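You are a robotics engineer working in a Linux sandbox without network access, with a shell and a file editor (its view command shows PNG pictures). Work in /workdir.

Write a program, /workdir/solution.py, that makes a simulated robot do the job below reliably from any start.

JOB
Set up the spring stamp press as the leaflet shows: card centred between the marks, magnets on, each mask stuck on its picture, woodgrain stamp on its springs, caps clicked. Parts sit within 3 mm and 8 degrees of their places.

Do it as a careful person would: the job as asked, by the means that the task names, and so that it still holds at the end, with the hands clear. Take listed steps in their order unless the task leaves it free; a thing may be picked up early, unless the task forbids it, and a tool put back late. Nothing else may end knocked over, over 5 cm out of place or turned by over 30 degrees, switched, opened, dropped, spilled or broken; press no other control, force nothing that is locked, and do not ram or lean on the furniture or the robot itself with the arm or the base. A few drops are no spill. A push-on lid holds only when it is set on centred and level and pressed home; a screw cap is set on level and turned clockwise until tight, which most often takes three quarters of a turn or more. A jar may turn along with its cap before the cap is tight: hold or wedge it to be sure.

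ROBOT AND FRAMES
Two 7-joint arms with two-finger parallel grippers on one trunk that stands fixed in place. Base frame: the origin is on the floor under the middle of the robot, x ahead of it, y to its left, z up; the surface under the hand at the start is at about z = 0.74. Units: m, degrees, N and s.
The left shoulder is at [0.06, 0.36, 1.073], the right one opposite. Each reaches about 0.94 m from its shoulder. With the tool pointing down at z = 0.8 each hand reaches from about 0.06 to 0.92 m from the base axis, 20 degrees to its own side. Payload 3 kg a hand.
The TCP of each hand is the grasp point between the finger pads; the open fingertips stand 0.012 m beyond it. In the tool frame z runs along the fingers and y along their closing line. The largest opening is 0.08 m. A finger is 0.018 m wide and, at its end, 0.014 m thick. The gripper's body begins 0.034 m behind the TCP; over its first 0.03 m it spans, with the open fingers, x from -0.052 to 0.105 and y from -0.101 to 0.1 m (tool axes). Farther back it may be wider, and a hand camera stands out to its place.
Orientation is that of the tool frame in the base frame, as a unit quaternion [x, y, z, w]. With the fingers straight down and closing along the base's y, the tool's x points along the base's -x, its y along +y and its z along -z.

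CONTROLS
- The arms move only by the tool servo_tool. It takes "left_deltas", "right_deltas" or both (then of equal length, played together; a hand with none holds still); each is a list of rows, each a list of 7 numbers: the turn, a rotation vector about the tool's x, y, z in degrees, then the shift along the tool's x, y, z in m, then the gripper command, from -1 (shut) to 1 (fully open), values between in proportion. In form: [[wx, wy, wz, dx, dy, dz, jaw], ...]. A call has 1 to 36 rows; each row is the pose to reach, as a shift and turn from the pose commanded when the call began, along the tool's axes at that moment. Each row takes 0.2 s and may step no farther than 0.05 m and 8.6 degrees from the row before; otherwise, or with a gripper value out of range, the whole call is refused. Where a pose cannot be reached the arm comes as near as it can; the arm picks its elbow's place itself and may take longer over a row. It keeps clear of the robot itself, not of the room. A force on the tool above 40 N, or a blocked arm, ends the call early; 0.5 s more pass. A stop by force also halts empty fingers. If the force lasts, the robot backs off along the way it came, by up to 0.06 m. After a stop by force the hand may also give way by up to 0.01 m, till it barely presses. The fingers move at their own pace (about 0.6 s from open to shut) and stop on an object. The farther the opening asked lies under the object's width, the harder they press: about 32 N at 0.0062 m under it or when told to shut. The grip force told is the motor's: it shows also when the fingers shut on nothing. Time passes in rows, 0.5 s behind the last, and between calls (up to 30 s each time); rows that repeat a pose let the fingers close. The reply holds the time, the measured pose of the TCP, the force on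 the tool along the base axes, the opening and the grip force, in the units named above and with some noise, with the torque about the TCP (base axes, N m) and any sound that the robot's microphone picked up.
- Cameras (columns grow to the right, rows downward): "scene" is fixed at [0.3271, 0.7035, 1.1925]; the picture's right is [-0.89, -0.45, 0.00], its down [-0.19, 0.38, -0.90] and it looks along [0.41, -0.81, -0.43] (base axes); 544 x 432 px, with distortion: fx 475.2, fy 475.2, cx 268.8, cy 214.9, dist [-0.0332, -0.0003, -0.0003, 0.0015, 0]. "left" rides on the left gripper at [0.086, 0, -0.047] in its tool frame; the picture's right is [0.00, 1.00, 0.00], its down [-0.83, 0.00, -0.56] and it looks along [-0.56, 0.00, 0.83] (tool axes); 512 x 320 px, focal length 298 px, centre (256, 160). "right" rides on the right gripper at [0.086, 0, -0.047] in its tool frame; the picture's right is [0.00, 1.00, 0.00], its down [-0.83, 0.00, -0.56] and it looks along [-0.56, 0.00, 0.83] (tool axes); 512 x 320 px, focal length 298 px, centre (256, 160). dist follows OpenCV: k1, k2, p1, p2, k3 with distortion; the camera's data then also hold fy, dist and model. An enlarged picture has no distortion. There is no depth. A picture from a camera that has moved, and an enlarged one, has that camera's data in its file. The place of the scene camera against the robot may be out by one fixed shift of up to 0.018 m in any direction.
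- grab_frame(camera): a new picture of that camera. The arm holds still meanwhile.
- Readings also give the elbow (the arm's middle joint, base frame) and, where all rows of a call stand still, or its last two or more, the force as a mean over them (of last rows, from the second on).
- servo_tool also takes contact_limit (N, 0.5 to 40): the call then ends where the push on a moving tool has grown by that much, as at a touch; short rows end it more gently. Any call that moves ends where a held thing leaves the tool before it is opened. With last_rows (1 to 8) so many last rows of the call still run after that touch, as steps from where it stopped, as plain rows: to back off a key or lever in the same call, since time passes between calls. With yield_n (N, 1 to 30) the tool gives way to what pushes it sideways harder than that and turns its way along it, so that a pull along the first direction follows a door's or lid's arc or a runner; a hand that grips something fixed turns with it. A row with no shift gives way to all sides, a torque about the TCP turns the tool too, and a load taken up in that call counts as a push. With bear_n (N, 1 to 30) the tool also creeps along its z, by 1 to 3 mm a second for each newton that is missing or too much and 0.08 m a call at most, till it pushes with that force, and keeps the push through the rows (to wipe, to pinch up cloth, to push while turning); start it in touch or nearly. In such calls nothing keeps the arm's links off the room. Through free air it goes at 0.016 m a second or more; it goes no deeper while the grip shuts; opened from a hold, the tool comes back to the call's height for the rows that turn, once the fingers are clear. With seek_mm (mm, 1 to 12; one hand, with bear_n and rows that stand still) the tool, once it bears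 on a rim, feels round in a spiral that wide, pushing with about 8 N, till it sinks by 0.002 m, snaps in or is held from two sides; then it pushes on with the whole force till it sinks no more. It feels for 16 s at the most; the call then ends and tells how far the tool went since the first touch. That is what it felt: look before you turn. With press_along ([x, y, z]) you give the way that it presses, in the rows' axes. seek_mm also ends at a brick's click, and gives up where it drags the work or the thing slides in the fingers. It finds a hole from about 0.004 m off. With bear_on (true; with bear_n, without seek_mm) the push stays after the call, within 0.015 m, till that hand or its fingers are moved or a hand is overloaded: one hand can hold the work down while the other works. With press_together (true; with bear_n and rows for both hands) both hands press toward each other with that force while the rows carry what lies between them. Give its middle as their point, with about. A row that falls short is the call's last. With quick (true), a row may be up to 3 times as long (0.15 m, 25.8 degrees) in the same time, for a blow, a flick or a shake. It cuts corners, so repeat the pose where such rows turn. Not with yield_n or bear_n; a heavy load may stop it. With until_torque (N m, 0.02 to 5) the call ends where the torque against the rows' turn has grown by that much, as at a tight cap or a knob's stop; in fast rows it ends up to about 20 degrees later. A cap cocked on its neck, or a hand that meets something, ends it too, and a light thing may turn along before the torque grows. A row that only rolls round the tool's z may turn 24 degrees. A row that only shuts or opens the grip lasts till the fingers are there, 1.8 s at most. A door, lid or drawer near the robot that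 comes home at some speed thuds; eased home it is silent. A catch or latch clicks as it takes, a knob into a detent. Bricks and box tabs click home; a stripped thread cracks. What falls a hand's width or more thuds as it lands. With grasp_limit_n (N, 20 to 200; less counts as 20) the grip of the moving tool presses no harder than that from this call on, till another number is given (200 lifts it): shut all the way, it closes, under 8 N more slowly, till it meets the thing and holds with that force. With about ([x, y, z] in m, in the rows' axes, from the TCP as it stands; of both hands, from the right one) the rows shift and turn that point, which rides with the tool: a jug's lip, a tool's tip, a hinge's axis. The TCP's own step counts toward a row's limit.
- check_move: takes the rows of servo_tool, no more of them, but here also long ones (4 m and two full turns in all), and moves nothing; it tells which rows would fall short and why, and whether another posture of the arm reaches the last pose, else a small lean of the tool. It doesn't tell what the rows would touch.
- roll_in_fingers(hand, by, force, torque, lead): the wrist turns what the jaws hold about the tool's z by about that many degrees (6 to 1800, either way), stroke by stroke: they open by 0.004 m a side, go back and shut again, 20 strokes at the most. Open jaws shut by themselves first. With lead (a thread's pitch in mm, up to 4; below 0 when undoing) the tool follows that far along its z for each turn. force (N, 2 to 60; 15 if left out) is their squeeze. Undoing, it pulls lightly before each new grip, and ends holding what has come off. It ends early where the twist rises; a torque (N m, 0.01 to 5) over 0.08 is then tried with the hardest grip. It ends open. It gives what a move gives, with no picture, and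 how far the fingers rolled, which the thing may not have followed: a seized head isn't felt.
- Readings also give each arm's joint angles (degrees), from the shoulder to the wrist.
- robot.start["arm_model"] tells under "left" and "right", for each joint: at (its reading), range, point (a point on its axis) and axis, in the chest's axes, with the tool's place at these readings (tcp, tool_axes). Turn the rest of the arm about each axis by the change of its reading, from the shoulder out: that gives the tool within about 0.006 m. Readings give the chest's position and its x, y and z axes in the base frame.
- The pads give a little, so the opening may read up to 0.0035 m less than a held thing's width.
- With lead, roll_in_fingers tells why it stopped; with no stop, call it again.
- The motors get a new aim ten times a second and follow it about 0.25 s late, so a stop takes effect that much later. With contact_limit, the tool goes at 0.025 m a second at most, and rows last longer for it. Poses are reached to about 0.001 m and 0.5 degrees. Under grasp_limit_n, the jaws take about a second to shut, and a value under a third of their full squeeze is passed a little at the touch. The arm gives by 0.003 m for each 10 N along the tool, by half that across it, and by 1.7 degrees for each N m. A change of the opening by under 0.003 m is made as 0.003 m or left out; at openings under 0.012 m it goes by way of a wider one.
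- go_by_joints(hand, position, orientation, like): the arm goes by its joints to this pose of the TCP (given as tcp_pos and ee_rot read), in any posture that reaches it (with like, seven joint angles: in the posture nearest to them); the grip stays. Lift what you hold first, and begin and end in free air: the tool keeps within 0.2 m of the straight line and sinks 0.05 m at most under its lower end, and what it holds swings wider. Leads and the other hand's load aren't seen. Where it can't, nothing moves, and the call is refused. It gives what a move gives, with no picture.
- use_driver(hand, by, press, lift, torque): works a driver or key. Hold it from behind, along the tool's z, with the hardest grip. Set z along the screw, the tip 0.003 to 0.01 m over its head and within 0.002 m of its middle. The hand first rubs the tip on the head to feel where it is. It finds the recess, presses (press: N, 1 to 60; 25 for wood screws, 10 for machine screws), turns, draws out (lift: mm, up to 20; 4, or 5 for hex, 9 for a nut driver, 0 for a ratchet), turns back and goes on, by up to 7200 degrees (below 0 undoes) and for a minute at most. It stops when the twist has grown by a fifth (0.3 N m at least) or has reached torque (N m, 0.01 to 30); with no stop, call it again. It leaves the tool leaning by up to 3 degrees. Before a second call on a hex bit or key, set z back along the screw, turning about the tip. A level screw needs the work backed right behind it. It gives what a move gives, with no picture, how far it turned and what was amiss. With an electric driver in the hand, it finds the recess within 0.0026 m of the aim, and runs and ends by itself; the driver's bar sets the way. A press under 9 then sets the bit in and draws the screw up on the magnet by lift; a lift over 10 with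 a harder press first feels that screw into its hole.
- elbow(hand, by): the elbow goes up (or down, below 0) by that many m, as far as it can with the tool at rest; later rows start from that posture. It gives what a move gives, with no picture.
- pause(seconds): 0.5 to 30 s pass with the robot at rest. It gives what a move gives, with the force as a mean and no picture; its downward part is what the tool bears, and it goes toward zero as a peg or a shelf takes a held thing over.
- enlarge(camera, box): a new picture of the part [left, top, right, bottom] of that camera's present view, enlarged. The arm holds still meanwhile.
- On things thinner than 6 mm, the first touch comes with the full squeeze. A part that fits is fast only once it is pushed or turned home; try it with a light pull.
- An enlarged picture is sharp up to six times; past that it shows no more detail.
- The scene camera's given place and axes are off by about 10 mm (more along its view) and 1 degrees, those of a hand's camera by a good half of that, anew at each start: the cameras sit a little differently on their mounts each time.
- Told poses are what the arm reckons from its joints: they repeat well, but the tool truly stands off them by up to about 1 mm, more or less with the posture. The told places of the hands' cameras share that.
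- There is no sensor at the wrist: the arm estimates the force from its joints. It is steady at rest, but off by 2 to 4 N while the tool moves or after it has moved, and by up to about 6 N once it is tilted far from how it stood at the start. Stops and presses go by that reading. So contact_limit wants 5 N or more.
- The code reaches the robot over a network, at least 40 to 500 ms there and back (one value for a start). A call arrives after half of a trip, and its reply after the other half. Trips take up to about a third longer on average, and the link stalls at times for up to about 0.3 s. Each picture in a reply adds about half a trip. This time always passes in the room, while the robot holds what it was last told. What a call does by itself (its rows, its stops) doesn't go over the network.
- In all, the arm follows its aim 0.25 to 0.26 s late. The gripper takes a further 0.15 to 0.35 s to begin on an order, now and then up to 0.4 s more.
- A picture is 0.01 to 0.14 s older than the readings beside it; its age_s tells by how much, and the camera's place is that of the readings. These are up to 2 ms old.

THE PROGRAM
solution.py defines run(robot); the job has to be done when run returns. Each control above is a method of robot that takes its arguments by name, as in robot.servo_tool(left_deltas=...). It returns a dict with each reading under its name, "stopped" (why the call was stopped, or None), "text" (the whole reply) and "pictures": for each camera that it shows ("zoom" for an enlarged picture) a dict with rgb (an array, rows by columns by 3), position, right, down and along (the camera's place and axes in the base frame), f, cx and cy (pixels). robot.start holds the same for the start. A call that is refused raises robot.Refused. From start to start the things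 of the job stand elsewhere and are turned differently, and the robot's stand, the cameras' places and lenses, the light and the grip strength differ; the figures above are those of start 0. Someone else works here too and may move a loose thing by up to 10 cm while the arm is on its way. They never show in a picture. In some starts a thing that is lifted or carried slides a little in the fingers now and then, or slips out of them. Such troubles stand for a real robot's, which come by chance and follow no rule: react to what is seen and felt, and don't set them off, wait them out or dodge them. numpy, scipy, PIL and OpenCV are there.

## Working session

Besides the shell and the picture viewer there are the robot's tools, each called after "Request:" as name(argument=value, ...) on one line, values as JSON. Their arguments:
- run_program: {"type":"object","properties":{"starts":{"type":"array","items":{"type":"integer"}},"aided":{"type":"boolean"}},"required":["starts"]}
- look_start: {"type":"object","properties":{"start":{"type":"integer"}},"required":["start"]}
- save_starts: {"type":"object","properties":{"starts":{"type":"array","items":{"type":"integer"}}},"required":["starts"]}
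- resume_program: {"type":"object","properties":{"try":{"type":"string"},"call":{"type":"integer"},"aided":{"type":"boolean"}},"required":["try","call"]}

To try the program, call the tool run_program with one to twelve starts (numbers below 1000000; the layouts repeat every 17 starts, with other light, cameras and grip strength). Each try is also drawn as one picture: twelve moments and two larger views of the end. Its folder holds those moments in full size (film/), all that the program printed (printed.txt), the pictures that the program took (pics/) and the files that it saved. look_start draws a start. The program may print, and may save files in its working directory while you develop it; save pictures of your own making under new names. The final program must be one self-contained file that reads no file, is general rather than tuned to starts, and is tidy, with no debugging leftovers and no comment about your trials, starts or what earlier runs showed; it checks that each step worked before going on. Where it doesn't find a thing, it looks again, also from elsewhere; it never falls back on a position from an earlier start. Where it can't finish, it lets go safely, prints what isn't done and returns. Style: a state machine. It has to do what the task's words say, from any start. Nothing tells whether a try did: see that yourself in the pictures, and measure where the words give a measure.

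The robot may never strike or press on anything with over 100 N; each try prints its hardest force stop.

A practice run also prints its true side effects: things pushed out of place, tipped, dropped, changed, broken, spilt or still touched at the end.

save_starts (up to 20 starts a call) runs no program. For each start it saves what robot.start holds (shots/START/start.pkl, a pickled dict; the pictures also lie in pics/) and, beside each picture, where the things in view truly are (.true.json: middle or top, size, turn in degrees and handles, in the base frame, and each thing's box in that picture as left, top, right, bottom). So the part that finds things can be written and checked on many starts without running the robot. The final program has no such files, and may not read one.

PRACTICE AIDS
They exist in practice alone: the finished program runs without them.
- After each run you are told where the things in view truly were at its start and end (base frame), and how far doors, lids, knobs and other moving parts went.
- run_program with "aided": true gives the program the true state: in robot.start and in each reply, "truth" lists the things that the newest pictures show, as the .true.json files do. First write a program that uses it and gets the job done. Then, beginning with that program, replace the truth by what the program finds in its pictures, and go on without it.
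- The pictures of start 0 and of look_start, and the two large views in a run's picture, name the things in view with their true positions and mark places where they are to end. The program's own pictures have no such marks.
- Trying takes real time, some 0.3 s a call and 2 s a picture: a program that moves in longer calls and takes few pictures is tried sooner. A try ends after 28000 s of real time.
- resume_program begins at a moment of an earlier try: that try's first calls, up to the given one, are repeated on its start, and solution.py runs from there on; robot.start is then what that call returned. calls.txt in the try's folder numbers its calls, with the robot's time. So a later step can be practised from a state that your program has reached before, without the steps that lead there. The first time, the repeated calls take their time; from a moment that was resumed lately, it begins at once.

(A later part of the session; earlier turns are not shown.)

```bash
cd /workdir; cat src/10_head.py src/20_geometry.py src/30_seeing.py
```

```text
"""Sets up the spring stamp press as its leaflet shows.

Lengths are in metres and angles in degrees; the shapes of things are written in millimetres.
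The frame of the press lies in the middle of its platen, x to the right, y to the far post.
"""
import contextlib
import itertools

import cv2
import numpy as np
from numpy.linalg import norm
from scipy import ndimage
from scipy.optimize import least_squares
from scipy.sparse.csgraph import connected_components
from scipy.spatial import cKDTree
from scipy.spatial.transform import Rotation

MM = 0.001
UP = np.array([0.0, 0.0, 1.0])


class Trouble(Exception):
    """A step did not work."""
# ---------------------------------------------------------------- geometry

def turn(x=0.0, y=0.0, z=0.0):
    return Rotation.from_rotvec([x, y, z], degrees=True).as_matrix()


def turn_of(matrix):
    return Rotation.from_matrix(matrix).as_rotvec(degrees=True)


def wrap(angle):
    return (angle + 180.0) % 360.0 - 180.0


def heading(vector):
    return np.degrees(np.arctan2(vector[1], vector[0]))


def mm(*values):
    return np.array(values, float) * MM


class Pose:
    """A frame. Calling it carries points from that frame into its parent frame."""

    def __init__(self, p=(0.0, 0.0, 0.0), axes=None):
        self.p = np.array(p, float)
        self.axes = np.eye(3) if axes is None else axes

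    def __call__(self, points):
        return np.asarray(points) @ self.axes.T + self.p

    def __mul__(self, other):
        return Pose(self(other.p), self.axes @ other.axes)

    def local(self, points):
        return (np.asarray(points) - self.p) @ self.axes

    def inverse(self):
        return Pose(-self.p @ self.axes, self.axes.T)

    def shifted(self, shift):
        return Pose(self.p + shift, self.axes)

    def nudged(self, step):
        """Shifted along (mm) and turned about (degrees) its own axes."""
        return self * Pose(np.asarray(step[:3]) * MM, turn(*step[3:]))

    @property
    def yaw(self):
        return heading(self.axes[:, 0])

    @property
    def tilt(self):
        return np.degrees(np.arccos(np.clip(self.axes[2, 2], -1, 1)))


def level(p, yaw=0.0):
    return Pose(p, turn(z=yaw))


def box(xs, ys, zs):
    return mm(*itertools.product(xs, ys, zs))


def ring(radius, z, centre=(0.0, 0.0), count=24):
    angle = np.linspace(0, 2 * np.pi, count + 1)
    return np.c_[centre[0] + radius * np.cos(angle), centre[1] + radius * np.sin(angle),
                 np.full(count + 1, z)] * MM


def lathe(*profile):
    """The corners of a round solid, from the (radius, height) pairs of its profile."""
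    return np.concatenate([ring(radius, z)[:-1] for radius, z in profile])


def pieces(chain, length):
    """Cuts a chain of points into short straight pieces, each a pair of points."""
    cut = [np.linspace(a, b, max(1, round(norm(b - a) / length)) + 1)
           for a, b in zip(chain[:-1], chain[1:])]
    return np.concatenate([np.stack([points[:-1], points[1:]], 1) for points in cut])


def rectangle(half_x, half_y, z=0.0, centre=(0.0, 0.0)):
    """Its corners as a closed chain, clockwise from above."""
    signs = np.array([(1, 1), (1, -1), (-1, -1), (-1, 1), (1, 1)])
    return np.c_[centre + signs * (half_x, half_y), np.full(5, z)] * MM


def wall(chain, height):
    """Points all over the upright wall, so many millimetres high, below a chain."""
    rim = pieces(chain, 4 * MM)[:, 0]
    return np.concatenate([rim - UP * depth * MM for depth in np.arange(0, height, 4)])


def apart(a, b):
    """The distance between two points, or rows of points, as seen from above."""
    return norm(np.subtract(a, b)[..., :2], axis=-1)
# ---------------------------------------------------------------- pictures

def ramp(value, low, high):
    return np.clip((value - low) / (high - low), 0, 1)


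def filtered(image, operation, size):
    return cv2.morphologyEx(image, operation, np.ones((size, size), np.uint8))


def low(r, g, b):
    return np.minimum(np.minimum(r, g), b)


def high(r, g, b):
    return np.maximum(np.maximum(r, g), b)


def grey(*rgb):
    return ramp((low(*rgb) + 0.05) / (high(*rgb) + 0.05), 0.67, 0.85)


def steel(*rgb):
    rough = filtered(np.log(low(*rgb) + 0.1), cv2.MORPH_GRADIENT, 3)
    return grey(*rgb) * ramp(rough, 0.05, 0.3)


FEATURES = {
    "white": low,
    "steel": steel,
    "black": lambda r, g, b: grey(r, g, b) * ramp(-high(r, g, b), -0.47, -0.37),
    "dark": lambda r, g, b: -np.log(high(r, g, b) + 0.05),
    "paper": lambda r, g, b: 2 * low(r, g, b) - high(r, g, b),
    "pale": lambda r, g, b: (np.minimum(r, b) + 0.02) / (high(r, g, b) + 0.02),
    "lines": lambda r, g, b: ramp(filtered(np.minimum(r, b), cv2.MORPH_TOPHAT, 7), 0.02, 0.2),
    "gold": lambda r, g, b: np.minimum(r, 1.3 * g) - b,
    "ochre": lambda r, g, b: (np.minimum(r, 1.3 * g) - b) / (r + 0.1),
    "yellow": lambda r, g, b: ramp((np.minimum(r, 1.3 * g) - b) / (r + 0.1), 0.4, 0.55),
    "red": lambda r, g, b: (r - g - abs(g - b)) / (r + 0.15),
    "scarlet": lambda r, g, b: ramp((r - g - abs(g - b)) / (r + 0.15), 0.2, 0.45),
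    "blue": lambda r, g, b: b - 0.75 * r,
    "sky": lambda r, g, b: ramp(np.minimum(b - r, 3 * (b - g)), 0.06, 0.14) * ramp(g, 0.3, 0.44),
}


def sample(image, pixels):
    grid = pixels.reshape(len(pixels), -1, 2).astype(np.float32)
    values = cv2.remap(image, grid[..., 0], grid[..., 1], cv2.INTER_LINEAR)
    return values.reshape(pixels.shape[:-1] + image.shape[2:])


class View:
    """A picture of a hand camera, with the camera's place corrected by its mount."""

    def __init__(self, picture, mount, tool=Pose(), fingers=()):
        self.tool, self.fingers = tool, fingers
        axes = np.c_[picture["right"], picture["down"], picture["along"]]
        self.told = Pose(picture["position"], Rotation.from_matrix(axes).as_matrix())
        self.pose = self.told * mount
        self.f = picture["f"]
        self.centre = np.array([picture["cx"], picture["cy"]]) - 0.5
        self.rgb = np.asarray(picture["rgb"], np.float32) / 255
        self.size = np.array(self.rgb.shape[1::-1])
        self.features = {"colour": self.rgb}

    def feature(self, name):
        if name not in self.features:
            self.features[name] = FEATURES[name](*cv2.split(self.rgb))
        return self.features[name]

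    def pixels(self, points):
        seen = self.pose.local(points)
        return seen[..., :2] / np.maximum(seen[..., 2:], MM) * self.f + self.centre

    def inside(self, pixels, margin=0):
        return ((pixels >= margin) & (pixels <= self.size - 1 - margin)).all(-1)

    def shows(self, points):
        """Which points lie within the picture and not behind the fingers."""
        shown = self.inside(self.pixels(points), 3)
        eye = self.tool.local(self.pose.p)
        rays = self.tool.local(points) - eye + 1e-9
        for corners in self.fingers:
            first, last = np.sort([(corner - eye) / rays for corner in corners], axis=0)
            shown &= first.max(-1) > np.minimum(last.min(-1), 1)
        return shown

    def rays(self, pixels):
        flat = (np.asarray(pixels, float) - self.centre) / self.f
        return np.concatenate([flat, np.ones_like(flat[..., :1])], -1) @ self.pose.axes.T

    def at_height(self, pixels, z):
        rays = self.rays(pixels)
        return self.pose.p + rays * (z - self.pose.p[2]) / rays[..., 2:]

    def scale(self, point):
        """Pixels to the metre at that point."""
        return self.f / np.maximum(self.pose.local(point)[..., 2], 10 * MM)

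    def plan(self, feature, frame, grid):
        """A feature as it would look from above, on a grid of points of that frame."""
        return sample(self.feature(feature), self.pixels(frame(grid)))


def square(half, step):
    """A grid of points round the origin: x grows with the column and y with the row."""
    ticks = np.arange(-round(half / step), round(half / step) + 1) * step
    x, y = np.meshgrid(ticks, ticks)
    return np.dstack([x, y, np.zeros_like(x)])


def drawn(chains, half, step, filled=True):
    """Outlines drawn on the grid that square() gives."""
    middle = round(half / step)
    canvas = np.zeros((2 * middle + 1,) * 2, np.uint8)
    for chain in chains:
        corners = [np.round((chain[:, :2] / step + middle) * 16).astype(np.int32)]
        if filled:
            cv2.fillPoly(canvas, corners, 255, cv2.LINE_8, 4)
        else:
            cv2.polylines(canvas, corners, False, 255, 1, cv2.LINE_AA, 4)
    return canvas.astype(np.float32) / 255


def contrast(shape, around):
    """A filter that answers with a shape's mean value less that of the band around it."""
    band = ndimage.maximum_filter(shape, 2 * around + 1) * (1 - shape)
    return shape / shape.sum() - band / band.sum()


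def spinning(kernel):
    """A function that gives the kernel turned to any yaw."""
    middle = (len(kernel) // 2,) * 2
    return lambda yaw: cv2.warpAffine(kernel, cv2.getRotationMatrix2D(middle, -float(yaw), 1),
                                      kernel.shape)


def patches(view, feature, z, narrowest):
    """The middle and the area (square mm) of each patch of a feature, taken to lie at height z."""
    size = max(2, round(narrowest * MM * view.scale(view.at_height(view.centre, z))))
    image = filtered((view.feature(feature) > 0.5).astype(np.uint8), cv2.MORPH_CLOSE, size // 3 | 1)
    _, _, stats, middles = cv2.connectedComponentsWithStats(filtered(image, cv2.MORPH_OPEN, size))
    points = view.at_height(middles[1:], z)
    return zip(points, stats[1:, cv2.CC_STAT_AREA] / (view.scale(points) * MM) ** 2)


def scan(view, frame, half, step, yaws, **filters):
    """For each yaw, the pose near a frame in which the filters answer most; the best come first.

    Each filter is named after a feature and is a function that gives the kernel for a yaw.
    """
    grid = square(half, step)
    plans = {name: view.plan(name, frame, grid) for name in filters}
    found = []
    for yaw in yaws:
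        score = sum(cv2.filter2D(plans[name], -1, filters[name](yaw)) for name in filters)
        peak = np.unravel_index(score.argmax(), score.shape)
        found.append((frame * level(grid[peak], yaw), score[peak]))
    return ranked(found, -np.inf)


def ranked(found, least):
    """Of (pose, score) pairs, the poses that score more than `least`, the best first."""
    return [pose for pose, score in sorted(found, key=lambda pair: -pair[1]) if score > least]


def silhouette(view, pose, solid, length):
    """The outline of a convex solid in a view, as pieces in the solid's own frame."""
    hull = cv2.convexHull(view.pixels(pose(solid)).astype(np.float32), returnPoints=False).ravel()
    return pieces(solid[np.r_[hull, hull[0]]], length)


class Trace:
    """Where a view shows pieces of a thing's outline, sought to both sides of their places.

    An "edge" has more of the feature inside than outside, a "line" is a thin stripe of it
    and a "change" is a step of either sign.
    """

    def __init__(self, view, pose, reach, outline, feature, kind="edge", least=0.06):
        outline = outline[view.shows(pose(outline)).all(1)]
        self.view, self.sought = view, len(outline)
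        self.points, self.normals, self.found = np.zeros((0, 3)), np.zeros((0, 2)), np.zeros((0, 2))
        self.scale = view.scale(pose(outline.mean((0, 1))) if len(outline) else pose.p)
        if not len(outline):
            return
        ends = view.pixels(pose(outline))
        along = ends[:, 1] - ends[:, 0]
        normals = along[:, ::-1] * (1, -1) / (norm(along, axis=1, keepdims=True) + 1e-9)
        width = 2 * max(0.9, self.scale * (0.4 if kind == "line" else 0.15) * MM)
        span, pad = int(2 * max(reach * self.scale, 2)), int(3 * width)
        offsets = np.arange(-span - pad, span + pad + 1) / 2
        feet = ends[:, :1] + along[:, None] * np.linspace(0.1, 0.9, 5)[:, None]
        grid = feet[:, :, None] + normals[:, None, None] * offsets[:, None]
        profile = sample(view.feature(feature), np.clip(grid, 0, view.size - 1)).mean(1)
        order = 2 if kind == "line" else 1
        answer = -ndimage.gaussian_filter1d(profile, width, 1, order) * 2.5 * width ** order
        if kind == "change":
            answer = norm(answer.reshape(len(ends), len(offsets), -1), axis=2)
        answer, offsets = answer[:, pad:-pad], offsets[pad:-pad]
        k = (answer * (1 - 0.5 * (2 * offsets / span) ** 2))[:, 1:-1].argmax(1) + 1
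        rows = np.arange(len(k))
        for _ in range(3):
            k = np.clip(k + np.sign(answer[rows, k + 1] - answer[rows, k - 1]).astype(int)
                        * (np.maximum(answer[rows, k + 1], answer[rows, k - 1]) > answer[rows, k]),
                        1, len(offsets) - 2)
        before, peak, after = (answer[rows, k + side] for side in (-1, 0, 1))
        keep = (peak > least) & (peak >= np.maximum(before, after))
        shift = offsets[k] + (after - before) / (4 * (2 * peak - before - after) + 1e-9)
        self.points, self.normals = outline.mean(1)[keep], normals[keep]
        self.found = (ends.mean(1) + normals * shift[:, None])[keep]

    def misses(self, pose):
        """How far (mm) the outline in that pose lies from what was found."""
        off = self.view.pixels(pose(self.points)) - self.found
        return (off * self.normals).sum(1) / self.scale / MM


def misses(traces, pose):
    return np.concatenate([trace.misses(pose) for trace in traces])


def traced(views, model, pose, reach):
    return [Trace(view, pose, reach * MM, *part) for view in views for part in model(view, pose)]


def share_near(traces, pose, within):
    near = sum((abs(t.misses(pose)) < max(within, 0.7 / t.scale / MM)).sum() for t in traces)
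    return near / max(sum(trace.sought for trace in traces), 8)


def support(view, model, pose, within=0.7):
    """The share of a model's edges that a view shows within so many mm of their places."""
    return share_near(traced([view], model, pose, 2 * within), pose, within)


def fit(views, model, pose, free, reaches, within=0.5, damping=0.02):
    """Refines a pose by a model's edges; also tells what share of them bear the result out.

    `free` names what may change: x, y, z for shifts and X, Y, Z for turns, in the thing's axes.
    """
    chosen = np.eye(6)[["xyzXYZ".index(name) for name in free]]
    for reach in reaches:
        traces = traced(views, model, pose, reach)
        if len(misses(traces, pose)) < 2 * len(free):
            return pose, 0.0
        step = least_squares(lambda v: np.r_[misses(traces, pose.nudged(v @ chosen)), damping * v],
                             np.zeros(len(free)), loss="cauchy", f_scale=max(0.3, reach / 4),
                             xtol=1e-3, max_nfev=25).x
        pose = pose.nudged(step @ chosen)
    return pose, share_near(traces, pose, within)
```

```bash
cd /workdir; cat src/40_things.py src/50_calibration.py src/55_bench.py
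```

```text
# ---------------------------------------------------------------- the things of the kit

TABLE_ROUGHLY = 0.74
PLATEN_HEIGHT = 16 * MM     # above the table
POST_TIP = 49.5 * MM        # above the platen
RULER = box((-82.6, -70.4), (-82, 82), (-4, 4.2))
CORNER_MARKS = [mm((55 * x, 57 * y, 0), (55 * x, 71 * y, 0), (41 * x, 71 * y, 0))
                for x in (-1, 1) for y in (-1, 1)]
CROSS_LINES = [mm((0, -80, 0), (0, 80, 0)), mm((-68, 0, 0), (68, 0, 0))]
PRESS_BULK = np.concatenate([wall(ring(4, 49.5, (0, y), 8), 50) for y in (-100, 100)]
                            + [wall(rectangle(6, 82, 4.2, (-76.5, 0)), 4)])


def bare_press_model(view, pose):
    marks = np.concatenate([pieces(mark, 3.5 * MM) for mark in CORNER_MARKS])
    marks = marks[norm(abs(marks.mean(1)) - mm(55, 71, 0), axis=1) > 3 * MM]
    cross = np.concatenate([pieces(line, 14 * MM) for line in CROSS_LINES])
    return [(marks, "white", "line", 0.04), (cross, "white", "line", 0.015),
            (silhouette(view, pose, RULER, 12 * MM), "gold")]


def covered_press_model(view, pose):
    """What a card leaves to be seen of the press: the ruler and the ends of the cross lines."""
    cross = np.concatenate([pieces(line, 3 * MM) for line in CROSS_LINES])
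    cross = cross[(abs(cross.mean(1)) > mm(57, 73, 1)).any(1)]
    return [(cross, "white", "line", 0.015), (silhouette(view, pose, RULER, 5 * MM), "gold")]


def guess_press(view, near, half, yaws):
    step, size = 2 * MM, 120 * MM
    ruler = contrast(drawn([RULER[[0, 2, 6, 4]]], size, step), 3)
    lines = contrast(drawn(CORNER_MARKS + CROSS_LINES, size, step, False), 4)
    return scan(view, near, half, step, yaws, yellow=spinning(ruler), lines=spinning(lines))[0]


def find_bare_press(view, near, half, yaws):
    """The press's pose in a view whose camera need not be calibrated yet, or None."""
    pose, _ = fit([view], bare_press_model, guess_press(view, near, half, yaws), "xyzZ", (8, 5))
    pose, share = fit([view], bare_press_model, pose, "xyzXYZ", (3, 2))
    return pose if share > 0.7 else None


def hidden(view, pose, outline, solid, margin):
    """Which pieces of an outline a view shows within the outline of a solid."""
    hull = cv2.convexHull(view.pixels(pose(solid)).astype(np.float32))
    least = -margin * view.scale(pose.p)
    return np.array([max(cv2.pointPolygonTest(hull, tuple(end), True) for end in ends) > least
                     for ends in view.pixels(pose(outline))])


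class Round:
    """A small round part that stands upright; its origin is the middle of its foot."""

    span, sure = 70 * MM, 0.7
    symmetries = [level((0, 0, 0), yaw) for yaw in range(0, 360, 15)]

    def __init__(self, name, cue, edges, play, profile):
        self.name, self.cue, self.edges, self.play = name, cue, edges, play
        self.solid = lathe(*profile)
        self.radius, self.height = np.max(profile, axis=0)
        self.middle = UP * self.solid[:, 2].mean()
        self.bulk = wall(ring(self.radius, self.height, count=12), self.height)
        self.bounds = mm((-10, -10, 0), (10, 10, self.height))

    def model(self, view, pose):
        return [(silhouette(view, pose, self.solid, 4 * MM), *self.edges)]

    def guesses(self, view, ground):
        spots = patches(view, self.cue, ground + self.middle[2], 0.9 * self.radius)
        return ranked([fit([view], self.model, level(point - self.middle), "xy", (5, 3, 2), 1)
                       for point, area in spots
                       if 0.4 < area / (2 * self.radius * self.height) < 1.8], 0.5)

    def settle(self, views, guess):
        pose, _ = fit(views, self.model, guess, "xy", (5, 3))
        return self.refine(views, pose)

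    def refine(self, views, pose):
        return fit(views, self.model, pose, "xyz", (3, 2, 1.5))

    def verify(self, view, target):
        return fit([view], self.model, target, self.play, (4, 3, 2, 1.5))


class Mask:
    """A blue sheet with an upright tab at its origin; its shape is in tenths of a millimetre."""

    span, sure = 70 * MM, 0.65
    symmetries = [Pose()]
    middle = mm(0, 0, 3)
    TAB = box((-6, 6), (-0.8, 0.8), (0, 16.4))
    bulk = wall(rectangle(6, 0.8, 16.4), 16)
    bounds = mm((-24, -20, -0.5), (24, 20, 16.4))

    def __init__(self, name, place, vein, outline):
        self.name, self.place = name, mm(*place, 0)
        self.vein, self.outline = (np.c_[np.reshape(points, (-1, 2)), np.zeros(len(points) // 2)]
                                   * 0.1 * MM for points in (vein, outline + outline[:2]))
        self.area = cv2.contourArea((self.outline[:, :2] / MM).astype(np.float32))

    def model(self, view, pose):
        rim, vein = pieces(self.outline[::-1], 2 * MM), pieces(self.vein, 2 * MM)
        rim, vein = (part[~hidden(view, pose, part, self.TAB, 0.5 * MM)] for part in (rim, vein))
        return [(rim, "blue", "edge", 0.03), (vein, "dark", "line", 0.04),
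                (silhouette(view, pose, self.TAB, 3 * MM), "colour", "change", 0.03)]

    def guesses(self, view, ground):
        return ranked([(level(point - self.middle), -abs(np.log(area / (0.9 * self.area + 50))))
                       for point, area in patches(view, "sky", ground + self.middle[2], 4)], -1)

    def settle(self, views, guess):
        view, step = views[0], 0.5 * MM

        def kernel(yaw):
            spin = level((0, 0, 0), yaw)
            tab = view.pixels(guess(spin(self.TAB))).astype(np.float32)
            tab = guess.local(view.at_height(cv2.convexHull(tab)[:, 0], guess.p[2]))
            return contrast(drawn([spin(self.outline), tab], 30 * MM, step), 5)

        tries = []
        for pose in scan(view, guess, 38 * MM, step, range(0, 360, 6), blue=kernel):
            if len(tries) < 5 and all(abs(wrap(pose.yaw - other.yaw)) > 15 for other in tries):
                tries.append(pose)
        tries += [tries[0] * level((0, 0, 0), 180)]
        results = [fit(views, self.model, fit(views, self.model, pose, "xyzZ", (2.5, 1.5))[0],
                       "xyzZ", (0.8,), 0.3) for pose in tries]
        return max(results, key=lambda result: result[1])

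    def refine(self, views, pose):
        return fit(views, self.model, pose, "xyzZ", (2.5, 1.5, 0.8))

    def verify(self, view, target):
        return fit([view], self.model, target, "xyZ", (3, 2, 1))


class Card:
    """The card; its origin is the middle of its printed face."""

    name = "card"
    span, sure = 0.3, 0.7
    middle = mm(0, 0, 0)
    OUTLINE = rectangle(54, 70)
    bulk = wall(OUTLINE, 1)
    bounds = mm((-54, -70, -1), (54, 70, 0))

    def model(self, view, pose):
        rim = pieces(self.OUTLINE, 7 * MM)
        return [(rim[norm(abs(rim.mean(1)) - mm(54, 70, 0), axis=1) > 17 * MM], "white", "edge")]

    def guesses(self, view, ground):
        step = 3 * MM
        kernel = contrast(drawn([self.OUTLINE], 105 * MM, step), 4)
        near = level(view.at_height(view.centre, ground + 12 * MM))
        found = scan(view, near, 0.3, step, range(0, 180, 4), paper=spinning(kernel))[0]
        return ranked([self.settle([view], found)], 0.5)

    def settle(self, views, guess):
        pose, _ = fit(views, self.model, guess, "xyzZ", (12, 8, 5))
        pose, share = fit(views, self.model, pose, "xyzZ", (2, 1.5))
        ink = np.concatenate([pieces(mask.outline + mask.place, MM)[:, 0] for mask in MASKS])
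        ways = [pose, pose * level((0, 0, 0), 180)]
        darkness = [views[0].plan("dark", way, ink[:, None]).mean() for way in ways]
        return ways[np.argmax(darkness)], share

    def refine(self, views, pose):
        return fit(views, self.model, pose, "xyzZ", (4, 2, 1.5))

    def verify(self, view, target):
        kernel = contrast(drawn([self.OUTLINE], 104 * MM, 2 * MM), 4)
        guess = scan(view, target, 0.14, 2 * MM, range(-30, 31, 3), paper=spinning(kernel))[0]
        return max((fit([view], self.model, pose, "xyZ", (4, 2, 1)) for pose in (target, guess)),
                   key=lambda result: result[1])


class Bar:
    """The clear stamp bar; its origin is the middle of its plate's underside."""

    name = "stamp bar"
    span, sure = 0.3, 0.55
    symmetries = [Pose(), level((0, 0, 0), 180)]
    middle = mm(0, 0, 22)
    PLATE = box((-25.8, 25.8), (-114, 114), (0, 8))
    KNOB = lathe((10.8, 8), (14.8, 17.5), (14.8, 32.3), (13.1, 34.1))
    bulk = np.r_[wall(rectangle(26, 114, 8), 12), wall(ring(15, 34.5), 26)]
    bounds = mm((-26, -114, -3.5), (26, 114, 8))

    def knob_model(self, view, pose):
        return [(silhouette(view, pose, self.KNOB, 4 * MM), "dark", "edge", 0.15)]

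    def model(self, view, pose):
        rim = silhouette(view, pose, self.PLATE, 8 * MM)
        rim = rim[~hidden(view, pose, rim, self.KNOB, MM)]
        return self.knob_model(view, pose) + [(rim, "pale", "edge", 0.02)]

    def guesses(self, view, ground):
        found = [fit([view], self.knob_model, level(point - self.middle), "xy", (6, 3), 1.5)
                 for point, area in patches(view, "black", ground + self.middle[2], 14)
                 if 400 < area < 1900]
        return ranked([self.settle([view], knob) for knob in ranked(found, 0.6)], 0.4)

    def settle(self, views, guess):
        step = 2 * MM
        kernel = spinning(contrast(drawn([rectangle(26, 114)], 130 * MM, step), 4))
        plan = views[0].plan("pale", guess, square(130 * MM, step) + UP * 4 * MM)
        yaw = max(range(0, 180, 3), key=lambda yaw: (plan * kernel(yaw)).sum())
        pose, _ = fit(views, self.model, guess * level((0, 0, 0), yaw), "xyzZ", (12, 8))
        return fit(views, self.model, pose, "xyzXYZ", (8, 5, 3, 2), 0.7)

    def refine(self, views, pose):
        return fit(views, self.model, pose, "xyzXYZ", (4, 3, 2), 0.7)

    def verify(self, view, target):
        return fit([view], self.model, target, "xyzXZ", (4, 3, 2), 0.7, damping=0.5)


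CARD, BAR = Card(), Bar()
MAGNET = Round("magnet", "scarlet", ("red", "edge", 0.12), "xy", [(6.5, 4), (6.5, 18.8), (5.5, 20)])
SPRING = Round("spring", "steel", ("paper", "edge", 0.04), "xyz", [(6.8, 0.5), (6.8, 31.5)])
CAP = Round("cap", "yellow", ("ochre", "edge", 0.08), "xyz", [(9, 0), (9, 16.8), (8, 18)])
MASKS = [
    Mask("beech mask", (29, -14), [150, 174, 40, 60, -78, -74],
         [162, 186, 22, 172, -19, 164, -71, 142, -120, 100, -148, 52, -160, 22, -168, -12, -175,
          -92, -174, -184, -101, -167, -1, -157, 44, -146, 71, -132, 94, -117, 130, -80, 162, -22,
          170, -2, 176, 34, 176, 92]),
    Mask("birch mask", (-29, 4), [-155, -65, -85, -43, -35, 0],
         [-100, 156, -134, 110, -154, 70, -162, 32, -164, -66, -146, -86, -56, -152, -14, -168, 28,
          -166, -10, -126, 50, -122, 84, -106, 76, -88, 46, -64, 102, -58, 128, -44, 94, -20, 86,
          -8, 122, 2, 140, 18, 124, 40, 146, 54, 140, 74, 166, 90, 138, 104, 104, 98, 92, 120, 68,
          114, 60, 162, 40, 134, 18, 120, 6, 170, -38, 120, -68, 72, -80, 126]),
    Mask("maple mask", (17, 40), [-48, -143, -23, -70, 43, 60, 100, 157],
         [122, 198, 82, 186, 52, 168, 12, 172, -8, 150, -28, 94, -34, 96, -42, 130, -54, 140, -72,
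          144, -104, 176, -142, 122, -168, 114, -168, 82, -152, 32, -158, 28, -214, 40, -234, 36,
          -200, -34, -202, -58, -180, -82, -164, -92, -178, -110, -172, -118, -122, -136, -46,
          -144, -8, -186, 10, -196, 24, -194, 36, -182, 62, -196, 86, -200, 112, -186, 138, -182,
          158, -168, 168, -154, 136, -120, 166, -114, 204, -94, 202, -74, 234, -22, 182, 8, 124,
          10, 150, 26, 170, 52, 174, 80, 162, 92, 132, 108, 138, 140, 126, 166]),
    Mask("small acorn mask", (-38, -53), [-45, 27, -20, 37, 5, 41, 30, 37, 48, 28],
         [10, 94, 0, 83, -25, 72, -48, 54, -55, 44, -56, 24, -42, -30, -26, -68, -4, -89, 16, -95,
          24, -92, 39, -79, 48, -61, 56, -14, 56, 10, 52, 41, 44, 60]),
    Mask("large acorn mask", (-5, -40), [-58, 58, -35, 65, 5, 53, 45, 13, 74, -56],
         [92, 106, 74, 111, 60, 101, 48, 98, 6, 98, -22, 93, -42, 86, -60, 71, -66, 54, -90, 29,
          -112, -16, -114, -47, -112, -68, -96, -92, -70, -105, -42, -111, 5, -105, 50, -87, 92,
          -55, 110, -36, 116, -16, 112, 22, 92, 68]),
]
# ---------------------------------------------------------------- calibration and survey

def calibrated(sightings, platen=None):
    """A camera's mount, the press's pose and how many of the (view, pose found in it) pairs agree.

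    `platen` is the height at which the fingers felt the platen, if they have.
    """
    for view, _ in sightings:
        view.pose = view.told
    groups = [traced([view], bare_press_model, pose, 2) for view, pose in sightings]
    traces = sum(groups, [])
    first = level(sightings[0][1].p, sightings[0][1].yaw)

    def unpack(v):
        return Pose().nudged(v[:6]), first.nudged([*v[6:9], 0, 0, v[9]])

    def residuals(v):
        mount, press = unpack(v)
        for view, _ in sightings:
            view.pose = view.told * mount
        felt = np.full(30, 0 if platen is None else 0.3 * (press.p[2] - platen) / MM)
        return np.r_[misses(traces, press), felt, v[:3] / 15, v[3:6] / 0.6]

    rough = least_squares(residuals, np.zeros(10), loss="soft_l1").x
    result = least_squares(residuals, rough, loss="cauchy", f_scale=0.5)
    mount, press = unpack(result.x)
    return mount, press, sum(np.median(abs(misses(group, press))) < 0.35 for group in groups)


def standing_points(views, table):
    """Points of whatever stands well above the table, by stereo from shifted views."""
    first = views[0]
    pixels = np.dstack(np.meshgrid(*map(np.arange, first.size))).astype(float)
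    heights = first.pose.p[2] - 1 / np.linspace(1 / (first.pose.p[2] - table),
                                                1 / (first.pose.p[2] - table - 0.17), 64)
    textures = []
    for view in views:
        image = np.log(cv2.GaussianBlur(view.rgb, (0, 0), 0.8) + 0.08)
        textures.append(image - cv2.GaussianBlur(image, (0, 0), 4))
    costs = []
    for z in heights:
        points = first.at_height(pixels, z)
        unlike = [abs(sample(texture, view.pixels(points)) - textures[0]).sum(2)
                  for view, texture in zip(views[1:], textures[1:])]
        costs.append(cv2.blur(sum(unlike), (7, 7)))
    costs = np.array(costs)
    best = costs.argmin(0)
    rivals = np.where(abs(np.arange(len(heights))[:, None, None] - best) > 4, costs, np.inf)
    sure = (costs.min(0) + 0.01 < 0.65 * rivals.min(0)) & (heights[best] > table + 30 * MM)
    labels = np.where(sure, best, -50).astype(np.int16)
    cv2.filterSpeckles(labels, -50, 60, 1)
    chosen = (labels >= 0) & (first.rays(pixels)[..., 2] < 0)
    points = first.at_height(pixels[chosen], heights[best[chosen], None])
    return grounded(np.unique(np.round(points / (6 * MM)), axis=0) * 6 * MM, table)


def grounded(points, table):
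    """Leaves out the small clusters of points that float in the air: they are false matches."""
    tree = cKDTree(points)
    _, labels = connected_components(tree.sparse_distance_matrix(tree, 19 * MM))
    footed = np.isin(labels, labels[points[:, 2] < table + 65 * MM])
    return points[footed | (np.bincount(labels)[labels] > 60)]
# ---------------------------------------------------------------- what stands where

class Bench:
    """The places of the press, of the kit's things and of whatever else stands in the way."""

    def __init__(self):
        self.press = None
        self.card = None                # in the press's frame, once it lies there
        self.table = TABLE_ROUGHLY
        self.clutter = np.zeros((0, 3))
        self.seen = {}                  # thing: the poses in which it was last seen lying loose
        self.vacated = {"left": [], "right": []}
        self.seated = []                # (thing, pose in the press's frame)

    def put_press(self, pose):
        self.press, self.table = pose, pose.p[2] - PLATEN_HEIGHT
        self.sweep(pose, box((-85, 85), (-105, 105), (0, 50)), 12 * MM)

    def press_model(self, view, pose):
        if self.card is None:
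            return bare_press_model(view, pose)
        rim = self.card(CARD.model(view, pose * self.card)[0][0])
        return covered_press_model(view, pose) + [(rim, "white", "edge")]

    def confirm_press(self, view):
        """Makes sure from close by that the press has not been moved, and refines its pose."""
        pose, share = fit([view], self.press_model, self.press, "xyZ", (4, 2, 1.5), 0.7, damping=1)
        if share < 0.4:
            raise Trouble("the press is no longer where it was")
        self.put_press(pose)

    def obstacles(self, without=None):
        """Points of everything in the way; `without` is the place of a thing to leave out."""
        if self.press is None:
            return self.clutter
        loose = [pose(thing.bulk) for thing, poses in self.seen.items() for pose in poses
                 if without is None or apart(pose.p, without) > 12 * MM]
        seated = [self.press(pose(thing.bulk)) for thing, pose in self.seated if thing is not CARD]
        return np.concatenate([self.clutter, self.press(PRESS_BULK), *loose, *seated])

    def sweep(self, pose, corners, margin):
        """Drops from the clutter what lies within a thing that is known in its own right."""
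        points = pose.local(self.clutter)
        inside = ((points > corners.min(0) - margin) & (points < corners.max(0) + margin)).all(1)
        self.clutter = self.clutter[~inside]

    def screened(self, view, point):
        """Whether something tall, such as the leaflet, stands between a camera and a point."""
        tall = self.clutter[self.clutter[:, 2] > self.table + 70 * MM] - view.pose.p
        sight = (point - view.pose.p) / norm(point - view.pose.p)
        return (norm(np.cross(tall, sight), axis=1) < 10 * MM).any()

    def on_press(self, point):
        return (abs(self.press.local(point)[:2]) < mm(85, 118)).all()

    def is_seated(self, point):
        return any(apart(self.press(pose.p), point) < 9 * MM
                   for thing, pose in self.seated if thing is not CARD)

    def note(self, view, things):
        """Takes note of the loose things that a view shows, and forgets those that have gone."""
        for thing in things:
            unseen = [pose for pose in self.seen.get(thing, [])
                      if not view.shows(pose(thing.bounds)).all()]
            shown = [pose for pose in thing.guesses(view, self.table + 8 * MM)
                     if not self.screened(view, pose.p) and not self.is_seated(pose.p)]
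            kept = [old for old in unseen if all(apart(old.p, new.p) > 20 * MM for new in shown)]
            self.seen[thing] = sorted(shown + kept, key=lambda pose: not self.on_press(pose.p))
            for pose in shown:
                self.sweep(pose, thing.bulk, 15 * MM)

    def forget(self, point):
        self.seen = {thing: [pose for pose in poses if apart(pose.p, point) > 15 * MM]
                     for thing, poses in self.seen.items()}
```

```bash
cd /workdir; cat src/60_arm.py
```

```text
# ---------------------------------------------------------------- the arms

DOWN = turn(y=180)
OPEN = 80 * MM
RULED_OUT = 100             # the cost from which a pose is not used
FINGERTIP = 12.5 * MM
LONGEST_STRETCH = 0.711     # from shoulder to wrist, a little short of a straight arm
BODY = mm(((-22, -101, -60), (22, 101, -33)), ((-33, -101, -110), (33, 101, -60)),
          ((-55, -20, -100), (0, 20, -44)), ((-45, -45, -260), (45, 45, -110)),
          ((0, -8, -90), (92, 8, -60)))
CAMERA_CASE = mm((-8, -14, -33), (20, 14, -5))      # from the lens, along the tool's axes
SPIN = (-103.0, 193.0)      # the wrist's roll, toward the robot's middle, short of its stops


def hand_axes(yaw, tilt=0.0, roll=0.0):
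    """Tool axes; at yaw 0 the camera is on the robot's side, and tilt lowers the camera."""
    return turn(z=yaw) @ turn(y=-tilt) @ turn(x=roll) @ DOWN


def finger_boxes(opening):
    """The fingers as boxes in the tool frame, each given by its lowest and highest corner."""
    gap = opening / 2 / MM
    return np.array([np.sort(mm((-half, side * gap, top), (half, side * (gap + thick), end)), 0)
                     for side in (-1, 1) for half, thick, top, end
                     in ((9, 14, -6, 12.5), (10, 19, -18, -6), (11, 27, -33, -18))])


def box_gaps(boxes, points):
    """How near the points come to each box."""
    outside = np.maximum(boxes[:, :1] - points, points - boxes[:, 1:]).clip(0)
    return np.sqrt((outside ** 2).sum(2).min(1, initial=1.0))


def lowest(pose, boxes):
    """The height of the lowest corner of boxes that are given in that frame."""
    return pose.p[2] + (boxes * pose.axes[2]).min(1).sum(1).min()


class Arm:
    """One arm with its gripper and camera."""

    def __init__(self, robot, side, bench):
        self.robot, self.side, self.bench = robot, side, bench
        self.load = None    # the thing in the fingers and its pose in the tool frame
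        start = robot.start
        self.reading = start
        self.aim, self.jaw = self.pose, OPEN
        self.inward = -1 if side == "left" else 1
        self.shoulder = (np.array(start["chest position"])
                         + np.array(start["arm_model"][side]["point"][0]) @ start["chest axes"])
        self.home = Pose(self.shoulder + (0.36, -0.06 * self.inward, -0.04), hand_axes(0))
        self.mount = Pose()
        self.platen = None  # the platen's height as this arm reckons it, once calibrated
        self.heard = []
        self.told_camera = self.pose.inverse() * View(start["pictures"][side], Pose()).told

    @property
    def pose(self):
        return Pose(self.read("tcp_pos"), Rotation.from_quat(self.read("ee_rot")).as_matrix())

    @property
    def camera(self):
        """The camera's pose in the tool frame."""
        return self.told_camera * self.mount

    def read(self, name):
        return self.reading[f"{self.side}_{name}"]

    # -- what it can reach

    def azimuth(self, point):
        return heading(point - self.shoulder)

    def stretch(self, pose):
        flange, along = pose((0, 0, -0.207)), pose.axes[:, 2]
        back = self.shoulder - flange
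        across = back - (back @ along) * along
        return norm(back - 0.088 * across / norm(across))

    def split(self, pose):
        """A pose's lean (a rotation vector) and its yaw, counted as the wrist would take it."""
        upright = pose.axes @ DOWN.T
        axis = np.cross(UP, upright[:, 2])
        lean = axis * Pose(axes=upright).tilt / max(norm(axis), 1e-9)
        middle = self.azimuth(pose.p) + self.inward * np.mean(SPIN)
        return lean, middle + wrap(heading((turn(*-lean) @ upright)[:, 0]) - middle)

    def spin(self, pose):
        return self.inward * (self.split(pose)[1] - self.azimuth(pose.p))

    def strain(self, pose):
        """How hard the arm finds a pose: 0 is easy, infinite is beyond it."""
        stretch, spin = self.stretch(pose), self.spin(pose)
        if stretch > LONGEST_STRETCH or not SPIN[0] <= spin <= SPIN[1]:
            return np.inf
        return 2 * ramp(stretch, 0.685, LONGEST_STRETCH) ** 2 + (spin / 180) ** 2

    def between(self, start, end, step=40 * MM, angle=8.0):
        """Poses on a straight way to `end` that turn the wrist the way round that it can go."""
        (lean0, yaw0), (lean1, yaw1) = self.split(start), self.split(end)
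        turning = norm(lean1 - lean0) + abs(yaw1 - yaw0)
        count = int(np.ceil(max(norm(end.p - start.p) / step, turning / angle, 1)))
        return [Pose(start.p + (end.p - start.p) * s,
                     turn(*lean0 + (lean1 - lean0) * s) @ hand_axes(yaw0 + (yaw1 - yaw0) * s))
                for s in np.linspace(0, 1, count + 1)[1:]]

    # -- what it would hit

    def room(self, pose, points, opening):
        """The gaps between the parts of the hand in that pose and their surroundings."""
        body = np.r_[BODY, [self.camera.p + CAMERA_CASE]]
        near = pose.local(points[apart(points, pose.p) < 0.22])
        return np.r_[box_gaps(np.r_[body, finger_boxes(opening)], near),
                     lowest(pose, body) - self.bench.table - 24 * MM]

    def risk(self, pose, points, opening, lifts=(0, 20, 45)):
        """What speaks against coming down to a pose: 0 is nothing, infinite rules it out."""
        strain = self.strain(pose)
        if strain == np.inf:
            return strain
        gaps = np.min([self.room(pose.shifted(UP * lift * MM), points, opening)
                       for lift in lifts], 0)
        return strain + 3 * (ramp(gaps, 16 * MM, 0) ** 2).sum() + RULED_OUT * (gaps < 2 * MM).sum()

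    def best(self, options, points, opening, lifts=(0, 20, 45)):
        """Of (pose, cost) pairs, the one with the least cost and risk together, and that sum."""
        chosen, least = None, RULED_OUT
        for pose, cost in sorted(options, key=lambda option: option[1] + self.strain(option[0])):
            if cost + self.strain(pose) >= least:
                break
            cost += self.risk(pose, points, opening, lifts)
            if cost < least:
                chosen, least = pose, cost
        return chosen, least

    def headroom(self, pose, points):
        """The smallest gap around the hand and its load on their way through a pose."""
        if self.stretch(pose) > LONGEST_STRETCH + 3 * MM:
            return -1.0
        floor = self.bench.table + 26 * MM
        gaps = [*self.room(pose, points, self.read("opening")),
                lowest(pose, finger_boxes(self.read("opening"))) - floor]
        if self.load:
            bounds, held = self.load[0].bounds[None], pose * self.load[1]
            gaps += [*box_gaps(bounds, held.local(points)), lowest(held, bounds) - floor]
        return min(gaps)

    # -- moving

    def reckoned_aim(self):
        """The pose that the motors aim at; the joints stick a little to either side of it."""
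        off = self.aim.inverse() * self.pose
        if norm(off.p) > 1.5 * MM or norm(turn_of(off.axes)) > 1.2:
            return self.pose
        return self.aim * Pose(off.p / 3, turn(*turn_of(off.axes) / 3))

    def play(self, poses, jaws=None, **options):
        """Goes through poses, one to a row, and tells why it stopped, or None."""
        base = self.reckoned_aim()
        rows = list(zip(poses, jaws or [self.jaw] * len(poses)))
        while rows:
            deltas = []
            while rows and len(deltas) < 36:
                change = base.inverse() * rows[0][0]
                if deltas and norm(turn_of(change.axes)) > 160:
                    break
                last, self.jaw = rows.pop(0)
                deltas.append([*map(float, turn_of(change.axes)), *map(float, change.p),
                               float(np.clip(2 * self.jaw / OPEN - 1, -1, 1))])
            self.reading = self.robot.servo_tool(**{f"{self.side}_deltas": deltas}, **options)
            self.heard += [self.reading["heard"]] if self.reading.get("heard") else []
            if self.reading["stopped"]:
                self.aim = self.pose
                return self.reading["stopped"]
            self.aim = base = last
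        return None

    def way(self, *goals, step=40 * MM):
        poses = [goals[0]]
        for goal in goals[1:]:
            poses += self.between(poses[-1], goal, step)
        return poses[1:]

    def go(self, *goals, exact=False):
        """Moves through free air by way of the goals."""
        step = (25 if self.load else 40) * MM
        stopped = self.play(self.way(self.pose, *goals, goals[-1], step=step))
        if not stopped and norm(self.pose.p - goals[-1].p) > (0.7 if exact else 3) * MM:
            stopped = self.play(self.way(self.pose, goals[-1], step=step))
        if stopped:
            raise Trouble(f"the {self.side} arm was stopped: {stopped}")
        if norm(self.pose.p - goals[-1].p) > 4 * MM:
            raise Trouble(f"the {self.side} arm fell short")

    def travel(self, goal, exact=False):
        """Goes to a pose by the lowest way that keeps the hand and its load clear."""
        points, routes = self.bench.obstacles(), []
        for drawn_in, height in itertools.product((0, 0.25, 0.45), (60, 75, 90, 110, 135, 170, 220)):
            route = [pose.shifted(UP * max(0, self.bench.table + height * MM - pose.p[2]))
                     for pose in (self.pose, goal)]
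            if drawn_in:
                route[1:1] = [pose.shifted((self.shoulder - pose.p) * (drawn_in, drawn_in, 0))
                              for pose in route]
            gap = min(self.headroom(pose, points) for pose in self.way(*route, step=15 * MM))
            routes.append((route, gap))
            if gap > 14 * MM:
                break
        self.go(*ranked(routes, -np.inf)[0], goal, exact=exact)

    def feel(self, *goals, limit=7, step=1.5 * MM):
        """Creeps by way of the goals or to the first touch, and tells how far short it ended."""
        self.play(self.way(self.pose, *goals, step=step), contact_limit=limit)
        return norm(self.pose.p - goals[-1].p)

    def ease(self, goal):
        """Goes to a pose on a way that should be free, and tells whether it was."""
        return any(self.feel(goal, step=3 * MM) < 1.5 * MM for _ in range(2))

    def rise(self, height=45 * MM):
        self.go(self.pose.shifted(UP * height))

    def set_jaw(self, opening, **options):
        self.play([self.pose], [opening], **options)
        return self.read("opening")

    def is_loaded(self):
        """Whether the jaws are shut on their load; the card is too thin to hold them apart."""
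        return self.load is not None and (self.load[0] is CARD or self.read("opening") > 0.6 * MM)

    def check_load(self, width):
        if not -3.5 * MM < self.read("opening") - width < 2 * MM or not self.is_loaded():
            raise Trouble("it is not between the fingers")

    def take(self, thing, pose, width, squeeze):
        self.load = thing, self.pose.inverse() * pose
        self.set_jaw(0, grasp_limit_n=squeeze)
        self.bench.forget(pose.p)
        self.check_load(width)
        if isinstance(thing, Mask) and apart(pose.p, self.bench.press.p) > 0.12:
            self.bench.vacated[self.side].append(pose.p)

    def let_go(self, opening):
        self.load = None
        self.set_jaw(opening)
        self.rise()

    # -- looking

    def aimed(self, target, distance, axes):
        """The tool pose, with these axes, in which the camera looks at a target."""
        return Pose(target - axes @ self.camera((0, 0, distance)), axes)

    def vantage(self, target, distance, yaws=(0, -30, 30, 60), tilts=(-15, -5, 5, 15, 25)):
        """A clear pose for looking down on a target as steeply as may be, or None."""
        options = [(self.aimed(target, distance,
                               hand_axes(self.azimuth(target) + self.inward * yaw, tilt)),
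                    ((tilt + 20) / 25) ** 2 + rank / 4)
                   for rank, yaw in enumerate(yaws) for tilt in tilts]
        points = self.bench.obstacles()
        if self.load:
            options = [option for option in options if self.headroom(option[0], points) > 10 * MM]
        return self.best(options, points, self.read("opening"), (-15, 0))[0]

    def look(self, target, distance, **choice):
        """A picture of a target from above, or None where the hand cannot get there."""
        pose = self.vantage(target, distance, **choice)
        if pose is None:
            return None
        self.travel(pose)
        return self.snap()

    def view(self, picture):
        return View(picture, self.mount, self.pose, finger_boxes(self.read("opening")))

    def snap(self):
        return self.view(self.robot.grab_frame(camera=self.side)["pictures"][self.side])

    def zoom(self, point, width):
        """An enlarged picture whose height takes in `width` round a point."""
        view = self.view(self.robot.start["pictures"][self.side])
        view.pose = self.pose * self.camera
        share = np.clip(width * view.scale(point) / view.size[1], 1 / 6, 1)
        half = view.size * share / 2
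        middle = np.clip(view.pixels(point), half, view.size - half)
        frame = [*map(float, middle - half), *map(float, middle + half)]
        return self.view(self.robot.enlarge(camera=self.side, box=frame)["pictures"]["zoom"])
```

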